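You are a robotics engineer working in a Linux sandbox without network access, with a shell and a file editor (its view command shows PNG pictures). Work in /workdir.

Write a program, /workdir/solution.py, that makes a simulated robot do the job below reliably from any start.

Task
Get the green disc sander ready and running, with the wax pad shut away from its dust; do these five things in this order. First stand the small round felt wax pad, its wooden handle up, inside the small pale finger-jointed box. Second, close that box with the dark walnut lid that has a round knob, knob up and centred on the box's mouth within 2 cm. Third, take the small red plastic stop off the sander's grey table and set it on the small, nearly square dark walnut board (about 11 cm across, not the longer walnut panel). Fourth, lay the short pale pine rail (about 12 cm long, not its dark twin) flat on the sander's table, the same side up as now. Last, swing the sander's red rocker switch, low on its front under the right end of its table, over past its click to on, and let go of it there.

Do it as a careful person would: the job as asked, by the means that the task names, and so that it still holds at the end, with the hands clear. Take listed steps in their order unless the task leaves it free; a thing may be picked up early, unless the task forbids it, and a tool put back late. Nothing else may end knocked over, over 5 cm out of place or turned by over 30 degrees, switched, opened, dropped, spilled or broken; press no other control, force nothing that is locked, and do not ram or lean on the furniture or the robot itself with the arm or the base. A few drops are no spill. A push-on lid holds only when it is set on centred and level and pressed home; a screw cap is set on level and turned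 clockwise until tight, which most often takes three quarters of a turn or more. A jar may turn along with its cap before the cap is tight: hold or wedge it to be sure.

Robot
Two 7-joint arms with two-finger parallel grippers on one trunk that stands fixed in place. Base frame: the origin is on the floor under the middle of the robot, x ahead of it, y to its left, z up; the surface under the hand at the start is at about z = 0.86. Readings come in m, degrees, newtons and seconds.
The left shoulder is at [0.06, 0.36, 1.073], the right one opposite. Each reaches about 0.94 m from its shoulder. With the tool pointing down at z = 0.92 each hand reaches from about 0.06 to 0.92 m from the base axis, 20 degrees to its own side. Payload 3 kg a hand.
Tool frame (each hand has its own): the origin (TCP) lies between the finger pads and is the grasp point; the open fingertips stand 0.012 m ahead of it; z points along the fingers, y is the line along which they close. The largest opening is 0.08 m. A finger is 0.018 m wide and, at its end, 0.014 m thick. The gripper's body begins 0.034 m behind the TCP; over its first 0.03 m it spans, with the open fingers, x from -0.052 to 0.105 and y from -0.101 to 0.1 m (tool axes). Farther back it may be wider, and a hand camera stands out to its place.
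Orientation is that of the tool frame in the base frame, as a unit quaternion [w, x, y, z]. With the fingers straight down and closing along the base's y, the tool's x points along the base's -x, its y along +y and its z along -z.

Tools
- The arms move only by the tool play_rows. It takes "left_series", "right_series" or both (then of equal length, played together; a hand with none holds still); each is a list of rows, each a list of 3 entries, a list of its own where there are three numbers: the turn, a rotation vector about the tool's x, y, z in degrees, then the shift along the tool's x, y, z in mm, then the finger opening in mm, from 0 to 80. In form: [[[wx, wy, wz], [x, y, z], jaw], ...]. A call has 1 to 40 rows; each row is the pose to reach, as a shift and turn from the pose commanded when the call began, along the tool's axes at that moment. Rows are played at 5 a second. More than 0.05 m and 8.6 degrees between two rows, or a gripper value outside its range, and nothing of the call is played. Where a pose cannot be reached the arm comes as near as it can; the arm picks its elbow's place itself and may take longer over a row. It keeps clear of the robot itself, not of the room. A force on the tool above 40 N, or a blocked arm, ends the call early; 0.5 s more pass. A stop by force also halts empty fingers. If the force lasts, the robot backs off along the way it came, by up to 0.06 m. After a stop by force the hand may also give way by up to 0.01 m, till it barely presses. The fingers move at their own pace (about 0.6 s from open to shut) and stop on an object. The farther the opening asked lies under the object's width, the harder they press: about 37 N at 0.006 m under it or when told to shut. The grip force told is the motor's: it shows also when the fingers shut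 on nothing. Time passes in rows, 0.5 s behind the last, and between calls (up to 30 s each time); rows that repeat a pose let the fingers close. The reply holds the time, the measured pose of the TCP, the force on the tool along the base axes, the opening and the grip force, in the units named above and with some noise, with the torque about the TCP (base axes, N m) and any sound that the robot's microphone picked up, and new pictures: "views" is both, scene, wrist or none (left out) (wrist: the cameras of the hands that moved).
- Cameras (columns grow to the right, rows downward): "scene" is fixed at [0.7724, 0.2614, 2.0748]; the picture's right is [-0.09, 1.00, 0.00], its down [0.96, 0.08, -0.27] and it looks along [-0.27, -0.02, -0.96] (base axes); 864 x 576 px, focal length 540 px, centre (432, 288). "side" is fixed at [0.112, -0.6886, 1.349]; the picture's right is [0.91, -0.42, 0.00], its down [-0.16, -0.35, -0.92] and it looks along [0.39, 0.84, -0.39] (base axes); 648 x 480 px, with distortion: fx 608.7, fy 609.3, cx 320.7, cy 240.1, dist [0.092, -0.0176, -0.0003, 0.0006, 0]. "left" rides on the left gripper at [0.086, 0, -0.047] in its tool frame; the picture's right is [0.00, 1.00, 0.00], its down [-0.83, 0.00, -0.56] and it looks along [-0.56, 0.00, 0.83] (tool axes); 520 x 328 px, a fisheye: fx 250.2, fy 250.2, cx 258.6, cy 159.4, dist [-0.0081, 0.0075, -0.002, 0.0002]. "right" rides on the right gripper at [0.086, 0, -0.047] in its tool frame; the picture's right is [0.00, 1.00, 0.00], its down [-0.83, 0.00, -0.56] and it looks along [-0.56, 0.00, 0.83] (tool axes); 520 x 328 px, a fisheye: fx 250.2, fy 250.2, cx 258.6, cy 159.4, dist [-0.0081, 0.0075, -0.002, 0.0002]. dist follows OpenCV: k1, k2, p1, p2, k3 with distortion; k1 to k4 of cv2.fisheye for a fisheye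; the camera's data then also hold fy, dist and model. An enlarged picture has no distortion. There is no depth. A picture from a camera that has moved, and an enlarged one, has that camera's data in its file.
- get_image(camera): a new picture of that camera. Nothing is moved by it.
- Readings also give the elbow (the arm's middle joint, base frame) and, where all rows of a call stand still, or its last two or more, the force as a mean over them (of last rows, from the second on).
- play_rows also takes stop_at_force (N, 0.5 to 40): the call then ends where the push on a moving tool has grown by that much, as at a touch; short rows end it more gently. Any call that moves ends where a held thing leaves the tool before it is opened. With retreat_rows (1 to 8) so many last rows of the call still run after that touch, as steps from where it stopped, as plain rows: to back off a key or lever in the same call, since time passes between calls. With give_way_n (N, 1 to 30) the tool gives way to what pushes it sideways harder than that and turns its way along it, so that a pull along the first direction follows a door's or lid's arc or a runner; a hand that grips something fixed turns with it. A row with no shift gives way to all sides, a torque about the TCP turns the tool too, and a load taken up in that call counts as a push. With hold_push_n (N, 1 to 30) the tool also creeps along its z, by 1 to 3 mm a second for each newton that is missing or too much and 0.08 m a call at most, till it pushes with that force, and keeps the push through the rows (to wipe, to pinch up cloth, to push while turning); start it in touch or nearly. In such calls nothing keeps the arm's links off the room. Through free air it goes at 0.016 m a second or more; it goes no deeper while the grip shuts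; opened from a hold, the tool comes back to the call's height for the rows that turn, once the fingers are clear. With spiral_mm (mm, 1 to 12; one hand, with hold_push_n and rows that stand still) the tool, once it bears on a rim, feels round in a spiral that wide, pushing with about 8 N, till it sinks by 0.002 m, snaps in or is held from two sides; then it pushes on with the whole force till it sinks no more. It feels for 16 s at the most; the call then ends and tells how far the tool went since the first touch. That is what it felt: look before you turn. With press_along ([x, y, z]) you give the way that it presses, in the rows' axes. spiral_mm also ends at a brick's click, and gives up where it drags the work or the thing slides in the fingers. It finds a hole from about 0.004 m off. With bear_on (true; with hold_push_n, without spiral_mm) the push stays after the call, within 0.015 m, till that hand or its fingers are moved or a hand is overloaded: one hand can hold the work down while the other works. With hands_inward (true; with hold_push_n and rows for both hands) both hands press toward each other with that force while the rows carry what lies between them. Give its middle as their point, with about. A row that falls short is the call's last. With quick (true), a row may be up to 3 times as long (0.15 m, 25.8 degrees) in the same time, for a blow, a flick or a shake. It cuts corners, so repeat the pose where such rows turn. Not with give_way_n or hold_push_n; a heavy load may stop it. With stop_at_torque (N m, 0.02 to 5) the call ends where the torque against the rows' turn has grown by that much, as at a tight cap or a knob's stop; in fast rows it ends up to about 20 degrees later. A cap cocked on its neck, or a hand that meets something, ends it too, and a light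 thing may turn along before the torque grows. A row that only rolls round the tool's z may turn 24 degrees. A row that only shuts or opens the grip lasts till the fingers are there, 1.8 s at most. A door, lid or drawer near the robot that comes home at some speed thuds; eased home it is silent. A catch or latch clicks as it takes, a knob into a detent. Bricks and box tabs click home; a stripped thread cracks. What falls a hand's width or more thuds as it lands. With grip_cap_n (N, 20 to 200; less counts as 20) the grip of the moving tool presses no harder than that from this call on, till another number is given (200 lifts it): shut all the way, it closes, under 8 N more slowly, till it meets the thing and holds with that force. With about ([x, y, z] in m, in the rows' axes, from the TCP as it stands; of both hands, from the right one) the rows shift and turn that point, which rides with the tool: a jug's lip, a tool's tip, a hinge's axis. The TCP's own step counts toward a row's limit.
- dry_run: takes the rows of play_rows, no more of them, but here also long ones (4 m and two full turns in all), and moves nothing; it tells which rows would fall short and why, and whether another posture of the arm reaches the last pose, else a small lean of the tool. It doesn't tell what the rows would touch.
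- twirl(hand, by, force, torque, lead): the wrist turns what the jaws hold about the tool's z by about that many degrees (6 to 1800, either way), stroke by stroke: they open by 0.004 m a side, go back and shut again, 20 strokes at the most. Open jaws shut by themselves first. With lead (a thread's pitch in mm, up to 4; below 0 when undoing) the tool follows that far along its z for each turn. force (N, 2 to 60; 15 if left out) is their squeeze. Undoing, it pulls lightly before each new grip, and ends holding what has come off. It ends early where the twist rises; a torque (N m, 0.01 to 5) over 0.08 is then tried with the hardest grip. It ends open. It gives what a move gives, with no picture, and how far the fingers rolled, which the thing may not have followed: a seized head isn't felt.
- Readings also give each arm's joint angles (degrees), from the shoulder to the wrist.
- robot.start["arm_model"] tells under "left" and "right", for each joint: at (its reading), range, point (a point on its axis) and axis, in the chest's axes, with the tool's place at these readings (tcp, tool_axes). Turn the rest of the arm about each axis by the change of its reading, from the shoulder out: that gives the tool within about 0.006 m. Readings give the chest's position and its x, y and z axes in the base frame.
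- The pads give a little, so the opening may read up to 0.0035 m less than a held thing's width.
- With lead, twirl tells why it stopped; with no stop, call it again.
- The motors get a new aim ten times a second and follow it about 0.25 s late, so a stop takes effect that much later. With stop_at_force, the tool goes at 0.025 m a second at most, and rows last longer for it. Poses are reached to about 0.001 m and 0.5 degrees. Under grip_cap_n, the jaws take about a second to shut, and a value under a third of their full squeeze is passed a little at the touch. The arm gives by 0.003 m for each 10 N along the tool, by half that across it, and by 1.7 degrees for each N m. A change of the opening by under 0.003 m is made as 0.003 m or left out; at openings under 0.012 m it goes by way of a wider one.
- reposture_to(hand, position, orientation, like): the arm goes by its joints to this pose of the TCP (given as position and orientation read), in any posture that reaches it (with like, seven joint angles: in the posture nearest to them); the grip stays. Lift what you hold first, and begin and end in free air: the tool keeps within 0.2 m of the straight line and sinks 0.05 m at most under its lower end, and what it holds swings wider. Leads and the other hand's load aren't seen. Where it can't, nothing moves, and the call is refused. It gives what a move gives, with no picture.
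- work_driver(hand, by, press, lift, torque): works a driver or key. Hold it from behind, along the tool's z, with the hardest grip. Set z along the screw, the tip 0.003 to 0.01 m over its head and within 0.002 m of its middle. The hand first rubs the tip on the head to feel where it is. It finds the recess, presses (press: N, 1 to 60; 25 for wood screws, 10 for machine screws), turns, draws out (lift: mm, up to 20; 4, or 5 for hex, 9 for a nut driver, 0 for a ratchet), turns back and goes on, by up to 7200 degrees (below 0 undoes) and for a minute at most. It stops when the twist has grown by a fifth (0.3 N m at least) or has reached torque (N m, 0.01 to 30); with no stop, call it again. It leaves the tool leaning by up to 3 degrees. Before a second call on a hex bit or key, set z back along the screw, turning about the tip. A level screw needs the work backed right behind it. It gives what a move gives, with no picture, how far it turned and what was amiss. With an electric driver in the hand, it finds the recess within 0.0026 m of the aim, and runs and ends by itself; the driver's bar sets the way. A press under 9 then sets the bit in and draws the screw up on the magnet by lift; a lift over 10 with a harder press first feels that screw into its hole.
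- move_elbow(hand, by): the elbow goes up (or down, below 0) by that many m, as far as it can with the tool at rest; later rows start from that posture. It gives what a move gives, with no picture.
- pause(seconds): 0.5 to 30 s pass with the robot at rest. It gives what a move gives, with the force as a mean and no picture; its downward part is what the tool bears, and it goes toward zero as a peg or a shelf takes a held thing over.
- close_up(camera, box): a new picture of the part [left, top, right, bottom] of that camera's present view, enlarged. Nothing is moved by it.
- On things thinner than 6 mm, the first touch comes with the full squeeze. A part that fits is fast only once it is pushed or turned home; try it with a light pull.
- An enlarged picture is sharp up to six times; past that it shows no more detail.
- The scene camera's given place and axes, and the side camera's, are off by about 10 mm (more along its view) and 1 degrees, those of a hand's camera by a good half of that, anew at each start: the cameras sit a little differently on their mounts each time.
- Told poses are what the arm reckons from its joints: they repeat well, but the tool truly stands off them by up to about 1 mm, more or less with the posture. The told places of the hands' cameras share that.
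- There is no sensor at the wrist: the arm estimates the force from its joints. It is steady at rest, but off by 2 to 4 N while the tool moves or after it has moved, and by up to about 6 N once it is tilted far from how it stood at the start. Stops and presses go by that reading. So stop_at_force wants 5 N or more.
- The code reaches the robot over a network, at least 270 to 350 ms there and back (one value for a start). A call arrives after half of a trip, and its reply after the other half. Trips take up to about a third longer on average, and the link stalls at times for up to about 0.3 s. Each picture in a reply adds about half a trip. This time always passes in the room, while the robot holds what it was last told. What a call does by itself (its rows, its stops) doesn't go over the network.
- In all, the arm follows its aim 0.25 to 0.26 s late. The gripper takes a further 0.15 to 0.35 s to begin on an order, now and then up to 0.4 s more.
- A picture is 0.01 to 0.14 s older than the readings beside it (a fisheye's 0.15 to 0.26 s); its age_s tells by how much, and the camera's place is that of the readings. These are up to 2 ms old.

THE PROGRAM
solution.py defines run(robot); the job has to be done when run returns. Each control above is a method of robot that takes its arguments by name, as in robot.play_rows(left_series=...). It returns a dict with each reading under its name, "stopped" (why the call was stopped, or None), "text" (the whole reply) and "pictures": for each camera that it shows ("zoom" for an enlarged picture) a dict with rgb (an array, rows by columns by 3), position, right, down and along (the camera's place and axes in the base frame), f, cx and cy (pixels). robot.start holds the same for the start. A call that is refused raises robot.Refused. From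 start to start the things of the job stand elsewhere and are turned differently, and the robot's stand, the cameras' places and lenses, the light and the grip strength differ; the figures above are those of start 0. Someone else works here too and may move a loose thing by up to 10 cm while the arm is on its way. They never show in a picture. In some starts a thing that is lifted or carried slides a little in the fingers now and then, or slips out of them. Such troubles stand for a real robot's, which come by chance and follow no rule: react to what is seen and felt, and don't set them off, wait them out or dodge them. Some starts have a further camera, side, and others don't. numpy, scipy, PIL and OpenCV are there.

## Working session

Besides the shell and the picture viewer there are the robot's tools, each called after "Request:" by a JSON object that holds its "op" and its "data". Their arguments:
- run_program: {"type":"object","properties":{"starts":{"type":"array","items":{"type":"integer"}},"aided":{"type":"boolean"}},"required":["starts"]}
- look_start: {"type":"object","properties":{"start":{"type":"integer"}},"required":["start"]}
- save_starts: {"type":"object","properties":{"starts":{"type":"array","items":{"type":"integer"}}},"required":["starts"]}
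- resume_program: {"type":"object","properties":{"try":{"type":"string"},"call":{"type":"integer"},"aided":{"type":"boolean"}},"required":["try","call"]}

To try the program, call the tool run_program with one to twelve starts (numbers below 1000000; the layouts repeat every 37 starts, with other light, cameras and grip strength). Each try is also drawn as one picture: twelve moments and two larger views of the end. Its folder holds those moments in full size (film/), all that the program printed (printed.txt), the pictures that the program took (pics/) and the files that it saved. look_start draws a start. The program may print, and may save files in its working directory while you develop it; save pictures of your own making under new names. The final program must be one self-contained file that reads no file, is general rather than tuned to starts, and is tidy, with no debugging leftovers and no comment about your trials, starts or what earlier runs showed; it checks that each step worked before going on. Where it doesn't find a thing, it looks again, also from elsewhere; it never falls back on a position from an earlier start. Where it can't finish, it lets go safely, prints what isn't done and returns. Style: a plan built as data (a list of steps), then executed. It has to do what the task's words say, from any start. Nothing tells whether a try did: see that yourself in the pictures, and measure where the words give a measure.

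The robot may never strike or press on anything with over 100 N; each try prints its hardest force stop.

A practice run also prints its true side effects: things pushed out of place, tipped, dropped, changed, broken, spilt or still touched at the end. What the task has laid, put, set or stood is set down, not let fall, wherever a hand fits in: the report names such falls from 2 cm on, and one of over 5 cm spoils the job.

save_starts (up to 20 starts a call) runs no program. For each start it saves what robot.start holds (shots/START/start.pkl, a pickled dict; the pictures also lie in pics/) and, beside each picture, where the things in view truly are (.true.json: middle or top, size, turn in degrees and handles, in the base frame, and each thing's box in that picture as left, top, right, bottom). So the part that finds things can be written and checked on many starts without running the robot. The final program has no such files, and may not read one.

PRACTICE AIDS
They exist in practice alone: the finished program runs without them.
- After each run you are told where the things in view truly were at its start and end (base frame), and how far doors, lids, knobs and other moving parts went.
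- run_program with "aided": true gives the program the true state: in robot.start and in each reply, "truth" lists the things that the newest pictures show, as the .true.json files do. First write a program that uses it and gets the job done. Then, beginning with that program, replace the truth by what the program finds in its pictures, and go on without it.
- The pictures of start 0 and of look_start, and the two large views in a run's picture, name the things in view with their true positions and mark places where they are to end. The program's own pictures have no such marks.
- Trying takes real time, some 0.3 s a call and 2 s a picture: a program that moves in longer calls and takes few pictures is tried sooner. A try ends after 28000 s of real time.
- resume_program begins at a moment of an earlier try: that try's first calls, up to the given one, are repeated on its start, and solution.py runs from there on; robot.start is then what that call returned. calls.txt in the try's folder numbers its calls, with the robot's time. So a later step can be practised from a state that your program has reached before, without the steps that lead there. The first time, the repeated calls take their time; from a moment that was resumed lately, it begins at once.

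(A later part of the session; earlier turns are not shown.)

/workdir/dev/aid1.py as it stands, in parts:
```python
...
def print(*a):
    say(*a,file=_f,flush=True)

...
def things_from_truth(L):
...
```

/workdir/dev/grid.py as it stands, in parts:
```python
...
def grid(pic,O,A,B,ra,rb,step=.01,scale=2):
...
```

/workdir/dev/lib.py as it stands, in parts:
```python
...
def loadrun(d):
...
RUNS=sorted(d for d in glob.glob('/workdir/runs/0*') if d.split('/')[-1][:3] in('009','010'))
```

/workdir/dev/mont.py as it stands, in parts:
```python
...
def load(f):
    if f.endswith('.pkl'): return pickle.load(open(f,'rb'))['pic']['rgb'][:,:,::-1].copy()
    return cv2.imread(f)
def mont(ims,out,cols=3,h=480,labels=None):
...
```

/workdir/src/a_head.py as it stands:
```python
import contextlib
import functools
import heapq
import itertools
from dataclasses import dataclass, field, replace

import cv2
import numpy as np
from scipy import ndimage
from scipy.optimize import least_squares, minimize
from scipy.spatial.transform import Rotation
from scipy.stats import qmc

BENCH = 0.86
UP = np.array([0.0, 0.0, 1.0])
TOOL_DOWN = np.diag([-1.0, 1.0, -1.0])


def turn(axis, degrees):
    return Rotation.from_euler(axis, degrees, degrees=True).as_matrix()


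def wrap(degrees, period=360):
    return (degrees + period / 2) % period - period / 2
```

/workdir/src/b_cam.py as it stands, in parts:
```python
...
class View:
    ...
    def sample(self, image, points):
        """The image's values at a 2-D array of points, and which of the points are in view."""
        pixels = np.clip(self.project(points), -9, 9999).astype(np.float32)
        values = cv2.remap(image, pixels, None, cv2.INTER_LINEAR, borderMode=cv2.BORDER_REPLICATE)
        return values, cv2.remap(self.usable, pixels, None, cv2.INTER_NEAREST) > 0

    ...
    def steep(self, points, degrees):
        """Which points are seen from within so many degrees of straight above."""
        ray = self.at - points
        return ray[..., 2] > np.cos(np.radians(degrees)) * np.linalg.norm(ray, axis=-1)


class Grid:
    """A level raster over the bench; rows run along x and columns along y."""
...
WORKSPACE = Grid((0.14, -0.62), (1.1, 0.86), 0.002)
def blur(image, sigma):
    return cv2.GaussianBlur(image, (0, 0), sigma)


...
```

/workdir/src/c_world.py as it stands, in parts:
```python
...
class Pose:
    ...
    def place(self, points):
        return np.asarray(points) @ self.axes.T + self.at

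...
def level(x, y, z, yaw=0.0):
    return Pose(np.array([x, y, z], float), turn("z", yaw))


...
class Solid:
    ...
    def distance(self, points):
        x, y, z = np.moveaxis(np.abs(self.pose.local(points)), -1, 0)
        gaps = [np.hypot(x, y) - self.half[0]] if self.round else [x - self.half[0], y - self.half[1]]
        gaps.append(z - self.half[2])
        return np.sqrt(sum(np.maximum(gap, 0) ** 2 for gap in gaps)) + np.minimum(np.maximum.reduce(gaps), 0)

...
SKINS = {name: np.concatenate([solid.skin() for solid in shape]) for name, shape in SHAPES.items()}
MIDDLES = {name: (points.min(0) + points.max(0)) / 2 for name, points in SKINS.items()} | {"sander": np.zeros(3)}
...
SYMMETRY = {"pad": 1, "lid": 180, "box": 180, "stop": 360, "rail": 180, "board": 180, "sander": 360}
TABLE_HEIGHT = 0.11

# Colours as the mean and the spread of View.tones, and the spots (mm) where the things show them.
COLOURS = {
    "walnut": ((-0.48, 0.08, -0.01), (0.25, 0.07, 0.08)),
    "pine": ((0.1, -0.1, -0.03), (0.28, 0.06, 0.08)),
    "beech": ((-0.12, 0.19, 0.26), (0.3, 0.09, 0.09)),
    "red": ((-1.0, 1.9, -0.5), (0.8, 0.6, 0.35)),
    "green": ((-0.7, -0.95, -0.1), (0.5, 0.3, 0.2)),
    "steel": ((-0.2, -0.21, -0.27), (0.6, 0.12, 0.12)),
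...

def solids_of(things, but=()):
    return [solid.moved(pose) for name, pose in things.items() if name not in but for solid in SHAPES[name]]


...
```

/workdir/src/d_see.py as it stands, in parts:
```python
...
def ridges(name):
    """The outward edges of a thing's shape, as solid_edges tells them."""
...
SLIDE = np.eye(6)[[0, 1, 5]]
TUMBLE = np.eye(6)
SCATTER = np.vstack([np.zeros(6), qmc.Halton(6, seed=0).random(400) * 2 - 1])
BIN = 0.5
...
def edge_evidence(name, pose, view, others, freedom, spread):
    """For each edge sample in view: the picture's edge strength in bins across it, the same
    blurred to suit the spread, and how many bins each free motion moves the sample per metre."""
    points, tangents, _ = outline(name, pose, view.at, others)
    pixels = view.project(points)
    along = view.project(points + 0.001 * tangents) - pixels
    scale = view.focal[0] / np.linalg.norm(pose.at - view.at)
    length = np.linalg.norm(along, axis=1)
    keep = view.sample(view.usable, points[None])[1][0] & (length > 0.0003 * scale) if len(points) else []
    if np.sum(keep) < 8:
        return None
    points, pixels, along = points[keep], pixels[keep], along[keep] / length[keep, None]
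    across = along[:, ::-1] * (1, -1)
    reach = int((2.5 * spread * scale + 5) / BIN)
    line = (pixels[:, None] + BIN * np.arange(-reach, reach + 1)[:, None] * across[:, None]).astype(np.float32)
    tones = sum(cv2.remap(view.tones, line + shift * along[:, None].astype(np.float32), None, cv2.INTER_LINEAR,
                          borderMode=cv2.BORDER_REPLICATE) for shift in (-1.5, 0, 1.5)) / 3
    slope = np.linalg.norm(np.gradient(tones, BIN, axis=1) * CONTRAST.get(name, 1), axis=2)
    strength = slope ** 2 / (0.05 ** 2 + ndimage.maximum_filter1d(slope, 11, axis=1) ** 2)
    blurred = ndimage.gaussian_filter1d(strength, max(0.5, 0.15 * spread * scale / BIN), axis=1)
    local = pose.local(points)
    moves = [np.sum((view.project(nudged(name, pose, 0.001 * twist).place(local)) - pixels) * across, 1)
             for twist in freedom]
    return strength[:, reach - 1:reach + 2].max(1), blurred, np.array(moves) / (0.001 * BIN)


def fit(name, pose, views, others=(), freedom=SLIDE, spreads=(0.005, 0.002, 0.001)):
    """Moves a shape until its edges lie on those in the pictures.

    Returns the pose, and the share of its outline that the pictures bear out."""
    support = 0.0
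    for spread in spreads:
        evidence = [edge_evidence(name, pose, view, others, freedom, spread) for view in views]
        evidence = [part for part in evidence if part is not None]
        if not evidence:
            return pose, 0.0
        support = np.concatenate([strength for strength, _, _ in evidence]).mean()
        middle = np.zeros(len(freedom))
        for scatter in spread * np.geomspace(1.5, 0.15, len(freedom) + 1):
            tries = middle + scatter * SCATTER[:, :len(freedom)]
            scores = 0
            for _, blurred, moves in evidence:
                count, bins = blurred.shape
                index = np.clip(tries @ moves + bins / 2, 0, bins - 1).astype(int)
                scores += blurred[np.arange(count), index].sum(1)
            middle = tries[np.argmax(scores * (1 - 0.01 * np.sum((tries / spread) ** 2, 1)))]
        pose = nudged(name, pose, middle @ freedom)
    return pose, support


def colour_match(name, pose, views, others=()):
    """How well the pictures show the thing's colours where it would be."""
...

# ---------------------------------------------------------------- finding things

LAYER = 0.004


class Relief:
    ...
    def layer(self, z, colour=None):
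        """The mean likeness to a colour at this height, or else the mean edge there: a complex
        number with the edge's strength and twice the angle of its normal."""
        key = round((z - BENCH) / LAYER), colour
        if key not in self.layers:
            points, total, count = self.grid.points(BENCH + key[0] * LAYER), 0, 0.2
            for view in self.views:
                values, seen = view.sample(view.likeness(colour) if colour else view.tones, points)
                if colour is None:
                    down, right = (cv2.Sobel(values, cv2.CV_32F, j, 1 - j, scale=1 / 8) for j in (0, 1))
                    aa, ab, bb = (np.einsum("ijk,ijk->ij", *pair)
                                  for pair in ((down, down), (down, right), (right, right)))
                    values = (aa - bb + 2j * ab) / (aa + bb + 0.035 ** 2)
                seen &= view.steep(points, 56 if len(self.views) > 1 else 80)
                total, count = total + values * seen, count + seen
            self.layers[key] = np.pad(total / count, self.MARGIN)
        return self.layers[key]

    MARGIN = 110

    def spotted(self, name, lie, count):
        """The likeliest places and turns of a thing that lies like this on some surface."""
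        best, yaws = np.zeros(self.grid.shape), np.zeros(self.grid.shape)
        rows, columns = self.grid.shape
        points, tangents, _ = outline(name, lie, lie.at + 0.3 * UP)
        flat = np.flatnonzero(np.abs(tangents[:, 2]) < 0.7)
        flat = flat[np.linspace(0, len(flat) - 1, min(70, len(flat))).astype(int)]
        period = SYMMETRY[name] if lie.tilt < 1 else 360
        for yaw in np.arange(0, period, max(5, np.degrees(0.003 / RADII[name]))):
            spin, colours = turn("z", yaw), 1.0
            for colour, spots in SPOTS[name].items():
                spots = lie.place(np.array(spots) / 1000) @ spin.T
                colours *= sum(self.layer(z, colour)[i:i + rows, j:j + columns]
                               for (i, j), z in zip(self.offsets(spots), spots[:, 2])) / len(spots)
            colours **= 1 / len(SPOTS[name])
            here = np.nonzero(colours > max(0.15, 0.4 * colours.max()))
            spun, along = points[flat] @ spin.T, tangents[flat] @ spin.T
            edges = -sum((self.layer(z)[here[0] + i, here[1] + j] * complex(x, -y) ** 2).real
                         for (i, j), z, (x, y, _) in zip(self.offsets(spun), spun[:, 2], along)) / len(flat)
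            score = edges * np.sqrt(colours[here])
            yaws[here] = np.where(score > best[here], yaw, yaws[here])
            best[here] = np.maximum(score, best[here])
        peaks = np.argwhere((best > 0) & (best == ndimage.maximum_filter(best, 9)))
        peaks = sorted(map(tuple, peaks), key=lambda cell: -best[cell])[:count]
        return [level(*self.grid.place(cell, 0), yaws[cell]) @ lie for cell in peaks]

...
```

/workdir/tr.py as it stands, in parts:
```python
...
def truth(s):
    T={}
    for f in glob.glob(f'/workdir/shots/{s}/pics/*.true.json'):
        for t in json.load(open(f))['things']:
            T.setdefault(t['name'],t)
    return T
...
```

View /workdir/start0/pics/000_scene.png

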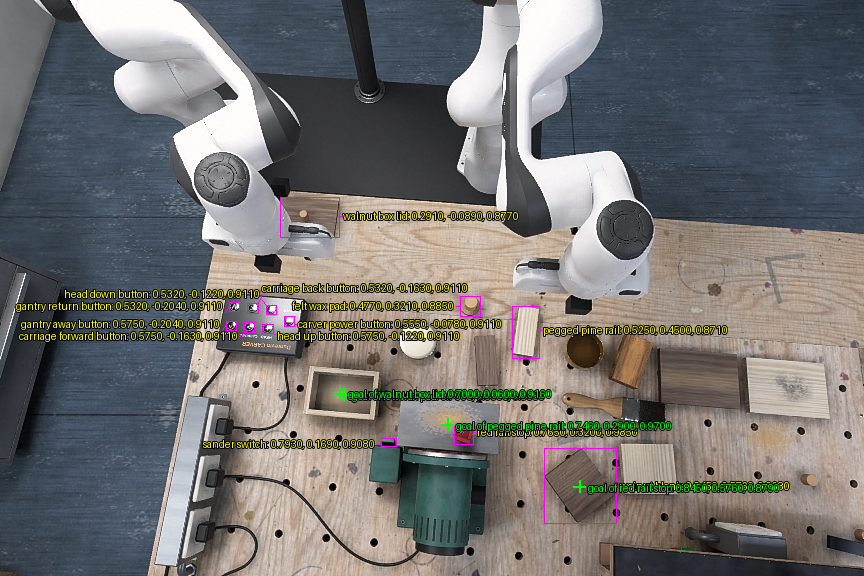

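```bash
cd /workdir && ls runs | tail -30 && cat dev/tw.py dev/mont.py dev/showlog.py dev/p1.py dev/t5.py dev/t8.py tr.py && cat runs/010_start6/detail.txt && cat runs/010_start10/detail.txt
```

```text
003_start0
004_start0
005_start0
006_start14
006_start21
006_start25
006_start29
006_start3
006_start4
007_start20
008_start0
008_start4
009_start0
009_start21
009_start4
010_start1
010_start10
010_start11
010_start2
010_start3
010_start5
010_start6
010_start7
010_start8
010_start9
import sys; sys.path.insert(0,'/workdir')
from tr import truth,start
def things_from_truth(T):
    o={}
    def P(t,dz=0):
        return level(*t['centre'][:2],t['foot_top_z'][0],t['yaw'])
    for k,n in dict(pad='felt wax pad',lid='walnut box lid',stop='red rail stop',board='walnut blank',rail='pegged pine rail').items():
        if n in T: o[k]=P(T[n])
    if 'rail' in o: o['rail']=o['rail']@level(-.002,0,0)
    if 'box mouth' in T: t=T['box mouth']; o['box']=level(*t['top'][:2],BENCH,t['yaw'])
    if 'sander table' in T: t=T['sander table']; o['sander']=level(t['top'][0]+.002,t['top'][1],.97,t['yaw']+90)
    return o
import sys,cv2,numpy as np,pickle
def load(f):
    if f.endswith('.pkl'): return pickle.load(open(f,'rb'))['pic']['rgb'][:,:,::-1].copy()
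    return cv2.imread(f)
def mont(ims,out,cols=3,h=480,labels=None):
    t=[]
    for i,im in enumerate(ims):
        im=cv2.resize(im,(int(im.shape[1]*h/im.shape[0]),h),interpolation=cv2.INTER_AREA if im.shape[0]>h else cv2.INTER_CUBIC)
        if labels: cv2.putText(im,str(labels[i]),(4,16),0,.5,(0,255,255),1)
        t.append(im)
    rows=[np.hstack(t[i:i+cols]) for i in range(0,len(t),cols)]
    W=max(r.shape[1] for r in rows)
    cv2.imwrite(out,np.vstack([np.pad(r,((0,0),(0,W-r.shape[1]),(0,0))) for r in rows]))
if __name__=='__main__':
    out,cols,h=sys.argv[1:4]; fs=sys.argv[4:]
    mont([load(f) for f in fs],out,int(cols),int(h),[f.split('/')[-1] for f in fs])
import sys,pickle; sys.path.insert(0,'/workdir/dev')
from mont import mont
L=pickle.load(open(sys.argv[1]+'/log.pkl','rb')); pat=sys.argv[2].split(',')
L=[l for l in L if any(p in l['tag'] for p in pat)]
mont([l['pic']['rgb'][:,:,::-1].copy() for l in L],'/workdir/pics/a.png',int(sys.argv[3]),int(sys.argv[4]),[l['tag'] for l in L])
exec(open('/workdir/dev/lib.py').read())
def overlay(v,name,pose,others=(),size=380,pad=12,col=(0,255,255)):
    P,_,rim=outline(name,pose,v.at,others); px=v.project(P); lo=px.min(0)-pad; hi=px.max(0)+pad; c=(lo+hi)/2; k=size/(hi-lo).max()
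    M=np.array([[k,0,size/2-k*c[0]],[0,k,size/2-k*c[1]]])
    im=v.rgb[:,:,::-1].copy(); im[v.usable==0]//=2
    im=cv2.warpAffine(im,M,(size,size),flags=cv2.INTER_CUBIC); im=(255*(im/255.)**.75).astype(np.uint8)
    for p,r in zip(px,rim): cv2.circle(im,tuple(np.round(M@[*p,1]).astype(int).tolist()),1,col if r else (255,255,0),-1)
    return im
if __name__=='__main__':
    for d in RUNS: L=loadrun(d)
    L=loadrun(RUNS[2]); g=lambda t:[l for l in L if l['tag']==t][-1]
    ims=[overlay(g(t)['view'],n,g(t)['things'][n]) for t,n in (('hover_pad','pad'),('over_pad','pad'),('after_pad','box'),('hover_lid','lid'),('hover_stop','stop'),('after_stop','stop'),('hover_rail','rail'),('after_stop','board'),('hover_switch','sander'),('hover_stop','sander'),('after_rail','sander'),('after_pad','sander'))]
    mont(ims,'/workdir/pics/a.png',4,380)
exec(open('/workdir/dev/lib.py').read()); exec(open('/workdir/dev/tw.py').read())
class NoC:
    def cost(s,p): return 0
for s in range(37):
    th=things_from_truth(truth(s)); o=f'{s:2d}'
    for name,gr,goal in (('pad',pad_grips,in_box),('lid',lid_grips,on_box),('stop',stop_grips,on_board),('rail',rail_grips,on_table)):
        t=time.time(); room=Room(th,NoC(),name); G=goal(th)
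        p=next(transfers(room,th[name],list(gr(th[name])),G),None)
        if p is None: o+=f' | {name} NONE {time.time()-t:.1f}s'; th[name]=G[0][0]; continue
        a=angles(p.side,p.lift[0]);b=angles(p.side,p.lower[0])
        r=room.route(p.side,p.lift[-1],p.lower[-1],p.grip.width,p.grip)
        o+=f' | {name} {p.side[0]} c{p.cost:.1f} y{a[0]:.0f}>{b[0]:.0f} l{a[1]:.0f} w{len(p.lift)}{len(p.lower)} r{r and len(r)} {time.time()-t:.1f}s'; th[name]=p.goal
        if name=='rail': q=th['sander'].inverse()@p.goal; o+=f' at{np.round(q.at[:2]*1000)} {wrap(q.yaw+90,180):.0f} g{p.grip.tool.at[0]*1000:.0f}'
    print(o,flush=True)
exec(open('/workdir/dev/lib.py').read()); exec(open('/workdir/dev/tw.py').read())
class NoC:
    def cost(s,p): return 0
seen=set()
for s in range(37):
    th=things_from_truth(truth(s)); th['lid']=on_box(th)[0][0]; del th['stop'],th['pad']
    key=tuple(th['sander'].at[:2].round(2))
    if key in seen: continue
    seen.add(key)
    th['rail']=th['sander']@level(-.003,-.037,0,69)
    t=time.time(); room=Room(th,NoC()); print(s,key)
    for k,(side,op,st) in zip(range(2),presses(room,th['sander'])):
        T=st[-1]; print('   ',side,op,angles(side,T).round(),T.axes[:,2].round(2),round(strain(side,T),1),round(clearance(T.shifted([.006,0,0]).place(PALM),room.solids),4),round(clearance(T.shifted([.006,0,0]).place(finger_skin(round(op*1000))),room.solids),4),(st[0].at-st[1].at).round(2),round((T.at+fingertip(T.axes,op,np.array([1.,0,0]))-th["sander"].at)[1],4),round(time.time()-t,1))
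import json,glob,pickle,numpy as np
def truth(s):
    T={}
    for f in glob.glob(f'/workdir/shots/{s}/pics/*.true.json'):
        for t in json.load(open(f))['things']:
            T.setdefault(t['name'],t)
    return T
def start(s): return pickle.load(open(f'/workdir/shots/{s}/start.pkl','rb'))
pad left 0.0 [-30.   0.   0.] [-18.   0.   0.] t 47.7
   grip 0.0272 26.4 want 0.028 [-0.1, -0.4, 1.1]
   lifted 0.0272 [{'centre': [0.587, 0.076, 0.964], 'yaw': -147.0, 'tilt': 0}] [-0.   0.1  0.4]
   STOP stopped in row 7 (left hand): the held thing left the tool; the comman [1.3, -1.6, -0.8]
SETBACK the left arm was stopped: stopped in row 7 (left hand): the held thing left the tool; the commanded pose is now the measured one 0.0 68.3 01, -0.393, 1.3899]
left joints allow a turn about the tool's z of: [230.0, -120.0]
chest position: [-0.0001, -0.0002, 1.0731]
chest axes: [[1.0, 0.0, 0.0001], [0.0, 1.0, 0.0], [-0.0001, 0.0, 1.0]]
stopped in row 7 (left hand): the held thing left the tool; the commanded pose is now the measured one
   setback_pad MOVED pad [168.  23. -85.] -36 t 68.3
[{'centre': [0.755, 0.099, 0.887], 'yaw': 177.0, 'tilt': 95}] [0.7491 0.0599 0.9797]
[{'centre': [0.755, 0.099, 0.887], 'yaw': 177.0, 'tilt': 95}]
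pad left 0.0 [-30.   0.   0.] [-26.   0.   0.] t 47.1
   hover_pad MOVED pad [ 83. -44.   0.] 6 t 52.4
pad left 0.0 [-30.   0.   0.] [-17.   0.   0.] t 52.4
   grip 0.0271 36.4 want 0.028 [0.9, -1.2, 0.7]
   lifted 0.0271 [{'centre': [0.589, 0.051, 0.965], 'yaw': 47.0, 'tilt': 0}] [-0.1 -0.2  0.4]
   over 0.0271 [{'centre': [0.7, 0.11, 0.964], 'yaw': 61.0, 'tilt': 0}] [-0.1  0.6  0.1]
   STOP stopped in row 9 (left hand): the force on the tool changed by as much [0.4, 0.2, 0.7]
   down [ 0.2 -0.3  0.3] [0.4, 0.2, 0.7]
   after [{'centre': [0.7, 0.11, 0.89], 'yaw': 60.0, 'tilt': 0}] goal [0.7   0.11  0.865] 60 [1.4, 30.0, 24.3, 89.9, -13.1, 62.9, 12.0]
lid left 0.0 [0. 0. 0.] [-0.  0.  0.] t 83.3
   grip 0.0175 35.6 want 0.018 [0.6, -0.5, -1.1]
   lifted 0.0175 [{'centre': [0.334, 0.001, 0.957], 'yaw': -90.0, 'tilt': 0}] [-0.3  0.6  0.2]
   over 0.0175 [{'centre': [0.701, 0.109, 0.977], 'yaw': -90.0, 'tilt': 0}] [-0.4  0.3  0. ]
   STOP stopped in row 10 (left hand): the force on the tool changed by as muc [-0.6, 0.0, -0.7]
   down [ 0.  -0.4 -0.3] [-0.6, 0.0, -0.7]
   after [{'centre': [0.7, 0.11, 0.933], 'yaw': -90.0, 'tilt': 0}] goal [0.7   0.11  0.916] -90 [2.6, 29.6, 23.1, 88.9, -12.3, 64.1, 28.2]
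stop left 11.7 [-184.   40.    0.] [135.  40.   0.] t 116.0
   grip 0.0385 35.9 want 0.0396467278782678 [2.3, -1.5, -0.7]
   STOP stopped in row 4 (left hand): the held thing left the tool; the comman [2.3, -1.0, -2.7]
SETBACK the left arm was stopped: stopped in row 4 (left hand): the held thing left the tool; the commanded pose is now the measured one 0.0181 148.3 98, 1.391]
left joints allow a turn about the tool's z of: [80.0, -350.0]
chest position: [-0.0001, 0.0, 1.0729]
chest axes: [[1.0, -0.0001, 0.0001], [0.0001, 1.0, -0.0002], [-0.0001, 0.0002, 1.0]]
stopped in row 4 (left hand): the held thing left the tool; the commanded pose is now the measured one
   setback_stop MOVED stop [0. 5. 0.] 6 t 148.3
[{'centre': [0.77, 0.33, 0.985], 'yaw': -108.0, 'tilt': 0}] [0.7701 0.325  1.0223]
[{'centre': [0.77, 0.33, 0.985], 'yaw': -108.0, 'tilt': 0}]
```

```bash
cd /workdir && grep -h TEXT runs/0{09,10}*/detail.txt | sort | uniq -c | sort -rn | head; python3 - <<'E'
import sys,pickle; sys.path.insert(0,'dev')
from mont import mont
ims=[];lab=[]
for r,tags in (('010_start1',('over_pad','over_lid','over_stop','over_rail','hover_switch','after_switch')),('010_start7',('over_lid','after_lid','after_pad','at_stop','hover_switch','after_switch'))):
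    L=pickle.load(open(f'runs/{r}/log.pkl','rb'))
    for t in tags:
        l=[l for l in L if l['tag']==t][-1]; ims.append(l['pic']['rgb'][:,:,::-1].copy()); lab.append(t)
mont(ims,'pics/a.png',3,300,lab)
E
```

```text
      6    TEXT ['heard: click']grep: runs/009*/detail.txt: No such file or directory
```

View /workdir/pics/a.png

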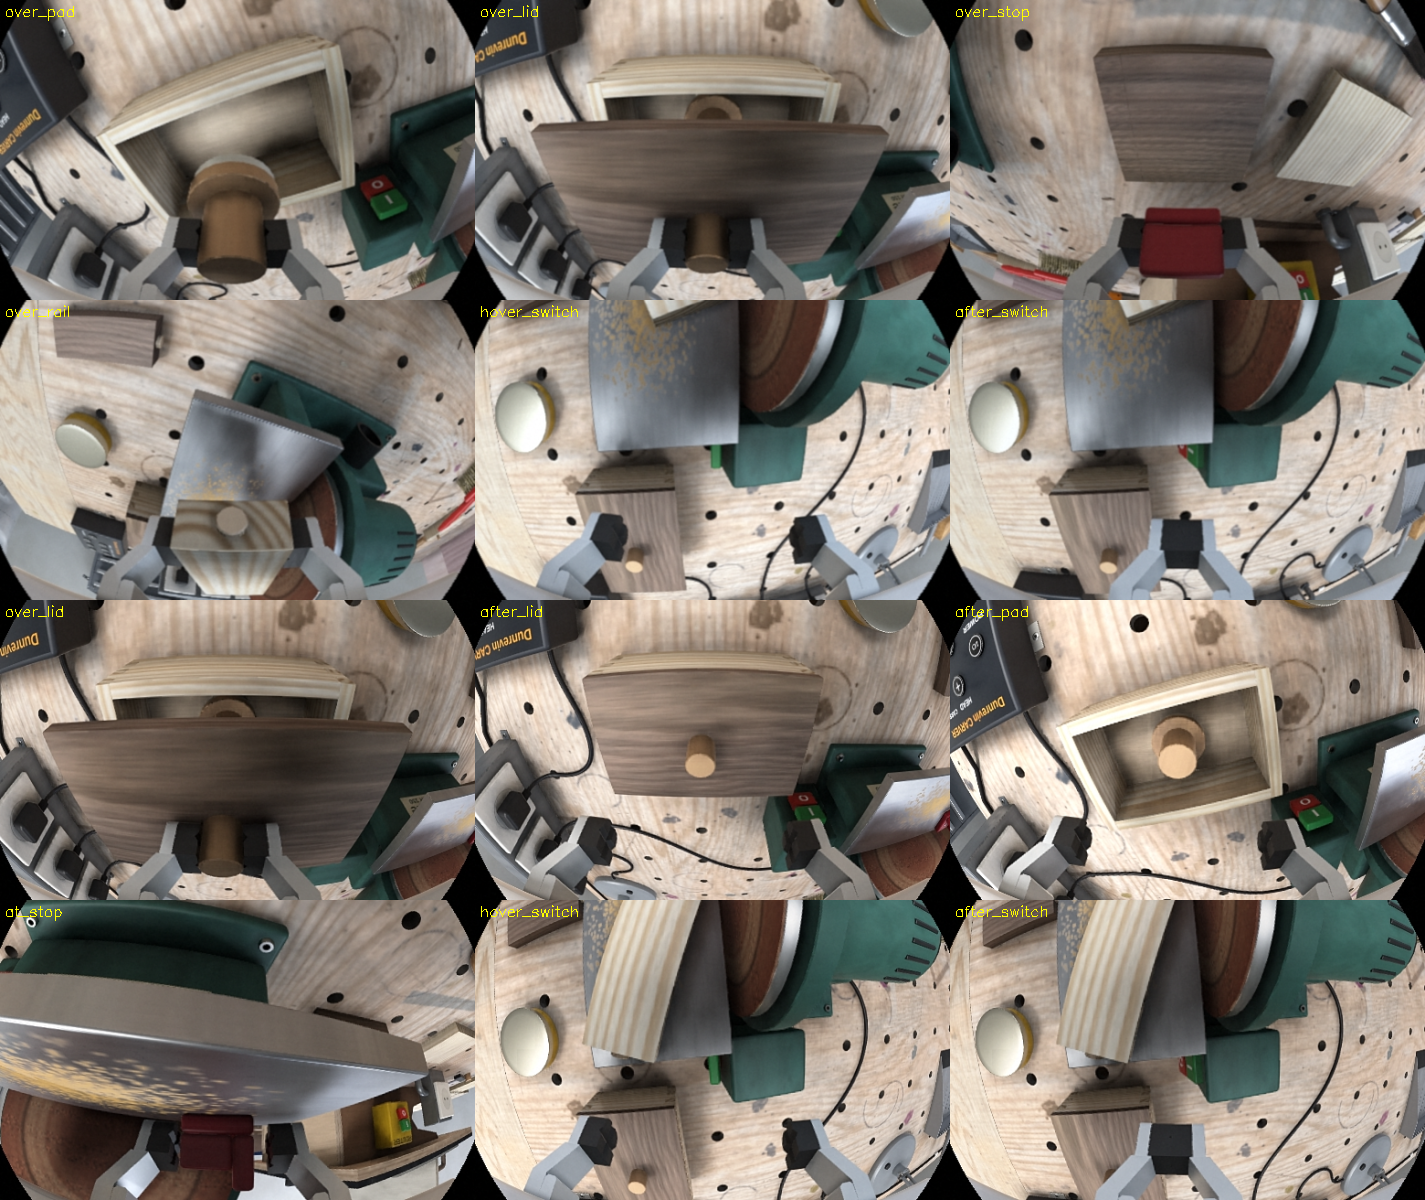

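```bash
cd /workdir && cp -r src src_bak1 && python3 - <<'E'
import re
def sub(f,a,b,n=1):
    s=open(f).read(); assert s.count(a)>=1,(f,a); open(f,'w').write(s.replace(a,b) if n==0 else s.replace(a,b,n))
# ---- world
sub('src/c_world.py','''TABLE_HEIGHT = 0.11
''','''TABLE_HEIGHT = 0.11

# The thing's own directions that may point up after a fall.
FALLEN_UPS = {
    "pad": [(-0.97, 0, -0.243)],
    "stop": [(1, 0, 0), (-1, 0, 0), (0, 1, 0), (0, -1, 0), (0, 0.447, -0.894), (-0.32, 0.7, -0.64)],
    "rail": [(0, 1, 0)],
}
''')
sub('src/c_world.py','''def solids_of(''','''def lying(name, up=UP):
    """A thing that rests on the plane z = 0, over the origin, with this direction of its own up."""
    up = np.array(up) / np.linalg.norm(up)
    axes = Rotation.from_rotvec(np.cross(up, UP) / np.sinc(np.arccos(min(up[2], 1)) / np.pi)).as_matrix()
    return Pose(-np.r_[axes[:2] @ MIDDLES[name], (SKINS[name] @ up).min()], axes)


def foot(name, pose):
    """The height of a thing's lowest point."""
    return pose.place(SKINS[name])[:, 2].min()


def solids_of(''')
# ---- see
sub('src/d_see.py','''TUMBLE = np.eye(6)
''','''HOVER = np.eye(6)[[0, 1, 2, 5]]
TUMBLE = np.eye(6)
''')
sub('src/d_see.py','''    """For each edge sample in view: the picture's edge strength in bins across it, the same
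    blurred to suit the spread, and how many bins each free motion moves the sample per metre."""''',
'''    """For each edge sample in view: the side of the thing it is on, the picture's edge strength
    there, that strength in bins across the edge, and the bins per metre of each free motion."""''')
sub('src/d_see.py','''    return strength[:, reach - 1:reach + 2].max(1), blurred, np.array(moves) / (0.001 * BIN)''',
'''    x, y, _ = ((local - MIDDLES[name]) / np.ptp(ridges(name)[0], axis=0)).T
    sides = 2 * (x > y) + (x > -y)
    return sides, strength[:, reach - 1:reach + 2].max(1), blurred, np.array(moves) / (0.001 * BIN)''')
sub('src/d_see.py','''    Returns the pose, and the share of its outline that the pictures bear out."""''',
'''    Returns the pose, and the share of its outline that the pictures bear out, with extra weight
    on the weakest side."""''')
sub('src/d_see.py','''        support = np.concatenate([strength for strength, _, _ in evidence]).mean()
''','''        sides, strength = (np.concatenate([part[i] for part in evidence]) for i in (0, 1))
        weakest = np.min((np.bincount(sides, strength) + 6 * strength.mean()) / (np.bincount(sides) + 6))
        support = 0.6 * strength.mean() + 0.4 * weakest
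''')
sub('src/d_see.py','for _, blurred, moves in evidence:','for _, _, blurred, moves in evidence:')
s=open('src/d_see.py').read()
s=s.replace('''# ---------------------------------------------------------------- finding things

LAYER = 0.004
''','''def judged(name, pose, views, others, *how):
    """A fit and its merit, which weighs the edges and the colours."""
    pose, support = fit(name, pose, views, others, *how)
    return support * colour_match(name, pose, views, others) ** 0.3, pose


# ---------------------------------------------------------------- finding things

LAYER = 0.004
BORDER = 110
''').replace('''    MARGIN = 110

''','').replace('self.MARGIN','BORDER')
s=s.replace('''        """The likeliest places and turns of a thing that lies like this on some surface."""''','''        """The likeliest poses, with their scores, of a thing that lies like this at some place."""''')
s=s.replace('''return [level(*self.grid.place(cell, 0), yaws[cell]) @ lie for cell in peaks]''','''return [(best[cell], level(*self.grid.place(cell, 0), yaws[cell]) @ lie) for cell in peaks]''')
s+='''
    def standing(self, name, floor, others):
        """The merit and the pose of the best match to a thing that stands at this height."""
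        fits = [judged(name, pose, self.views, others)
                for _, pose in self.spotted(name, level(0, 0, floor) @ lying(name), 6)]
        return max(fits, key=first, default=(0.0, None))

    def fallen(self, name, others):
        """The merit and the pose of the best match to a thing that may lie anyhow, on anything."""
        fits = []
        for up in [UP, *FALLEN_UPS.get(name, ())]:
            spots = [spot for floor in BENCH + np.r_[0:0.065:0.008, 0.068, TABLE_HEIGHT]
                     for spot in self.spotted(name, level(0, 0, floor) @ lying(name, up), 2)]
            fits += [judged(name, pose, self.views, others, HOVER)
                     for _, pose in sorted(spots, key=first, reverse=True)[:5]]
        for _, pose in sorted(fits, key=first, reverse=True)[:3]:
            merit, pose = judged(name, pose, self.views, others, TUMBLE, (0.006, 0.004, 0.002, 0.001))
            fits.append((merit - 0.04, pose))
        return max(fits, key=first, default=(0.0, None))


def agreement(views, points):
    """How well the views agree on the fine detail at a raster of points, from about 0 to 1."""
    total = squares = count = 0
    for view in views:
        tones, seen = view.sample(view.tones, points)
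        seen = (seen & view.steep(points, 58)).astype(np.float32)
        detail = (blur(tones, 0.6) - blur(tones, 2.0)) * np.float32([1, 0.6, 0.6])
        energy = np.einsum("ijk,ijk->ij", detail, detail)
        weight = seen / np.sqrt(blur(energy, 1.5) + 0.015 ** 2)
        total, squares, count = total + detail * weight[..., None], squares + energy * weight ** 2, count + seen
    return blur(np.einsum("ijk,ijk->ij", total, total) - squares, 1.3) / (blur(count * (count - 1), 1.3) + 3)


class Clutter:
    """A rough map of everything on the bench that is no part of the job."""

    def __init__(self):
        self.grid = Grid(WORKSPACE.low, WORKSPACE.place(WORKSPACE.shape, 0), 0.003)
        self.tops = np.zeros(self.grid.shape)
        self.elbow_room = np.zeros(self.grid.shape)

    def measure(self, views, things):
        heights = np.r_[0:0.07:0.005, 0.07:0.28:0.01]
        layers = np.array([agreement(views, self.grid.points(BENCH + height)) for height in heights])
        layers[0] = 1.25 * layers[0] + 0.03
        tops = np.where(layers.max(0) > 0.3, heights[layers.argmax(0)], 0.03)
        tops[layers[0] > np.maximum(0.13, layers.max(0) - 0.15)] = 0
        for solid in solids_of(things):
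            tops[solid.distance(self.grid.points(solid.pose.at[2])) < 0.012] = 0
        tops = ndimage.median_filter(tops, 5)
        self.tops = BENCH + ndimage.maximum_filter(tops, 3)
        self.elbow_room = ndimage.distance_transform_edt(np.pad(tops < 0.004, 1))[1:-1, 1:-1] * self.grid.step

    def cost(self, points):
        """A penalty for points that dip into the clutter; it is bounded, as the map may be wrong."""
        cells = np.round((points[:, :2] - self.grid.low) / self.grid.step).astype(int)
        tops = self.tops[tuple(np.clip(cells, 0, np.array(self.grid.shape) - 1).T)]
        inside = np.sum((tops > BENCH + 0.004) & (points[:, 2] < tops + 0.005))
        return 6 * inside / (inside + 20)

    def free_spots(self, radius, near, solids, count=3):
        """Bare spots of the bench within easy reach of an arm, those close to a point first."""
        points = self.grid.points(BENCH)[::5, ::5].reshape(-1, 3)
        space = np.min([self.elbow_room[::5, ::5].ravel(), *(solid.distance(points) for solid in solids)], 0)
        costs = (np.linalg.norm(points - near, axis=1) + 3 * np.maximum(np.abs(points[:, 0] - 0.47) - 0.1, 0)
                 + 8 * np.maximum(radius + 0.06 - space, 0))
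        costs[space < radius + 0.008] = np.inf
        spots = []
        while len(spots) < count and costs.min() < np.inf:
            spots.append(points[costs.argmin()])
            costs[np.linalg.norm(points - spots[-1], axis=1) < 0.1] = np.inf
        return spots
'''
open('src/d_see.py','w').write(s)
sub('src/a_head.py','''def wrap(''','''def first(pair):
    return pair[0]


def wrap(''')
E
cat > dev/p6.py <<'E'
exec(open('/workdir/dev/lib.py').read())
ims=[];ims2=[];ims3=[]
for d in (RUNS[0],RUNS[2],RUNS[7]):
    L=loadrun(d); V=[l['view'] for l in L if l['tag']=='survey']; th=things_from_truth(truth(int(d.split('start')[1])))
    t=time.time(); C=Clutter(); C.measure(V,th); print(time.time()-t)
    im=cv2.applyColorMap(np.clip((C.tops-BENCH)/.12*255,0,255).astype(np.uint8),cv2.COLORMAP_TURBO)
    for p in C.free_spots(.025,th['box'].at,solids_of(th)): cv2.circle(im,tuple(((p[:2]-C.grid.low)/C.grid.step).astype(int)[::-1].tolist()),8,(255,255,255),1)
    ims+=[im]; ims2+=[V[0].sample(V[0].rgb,C.grid.points(BENCH))[0][:,:,::-1].copy()]
mont(ims+ims2,'/workdir/pics/a.png',3,380)
E
python3 dev/p6.py
```

```text
5.143561840057373
5.129523277282715
4.893049001693726
```

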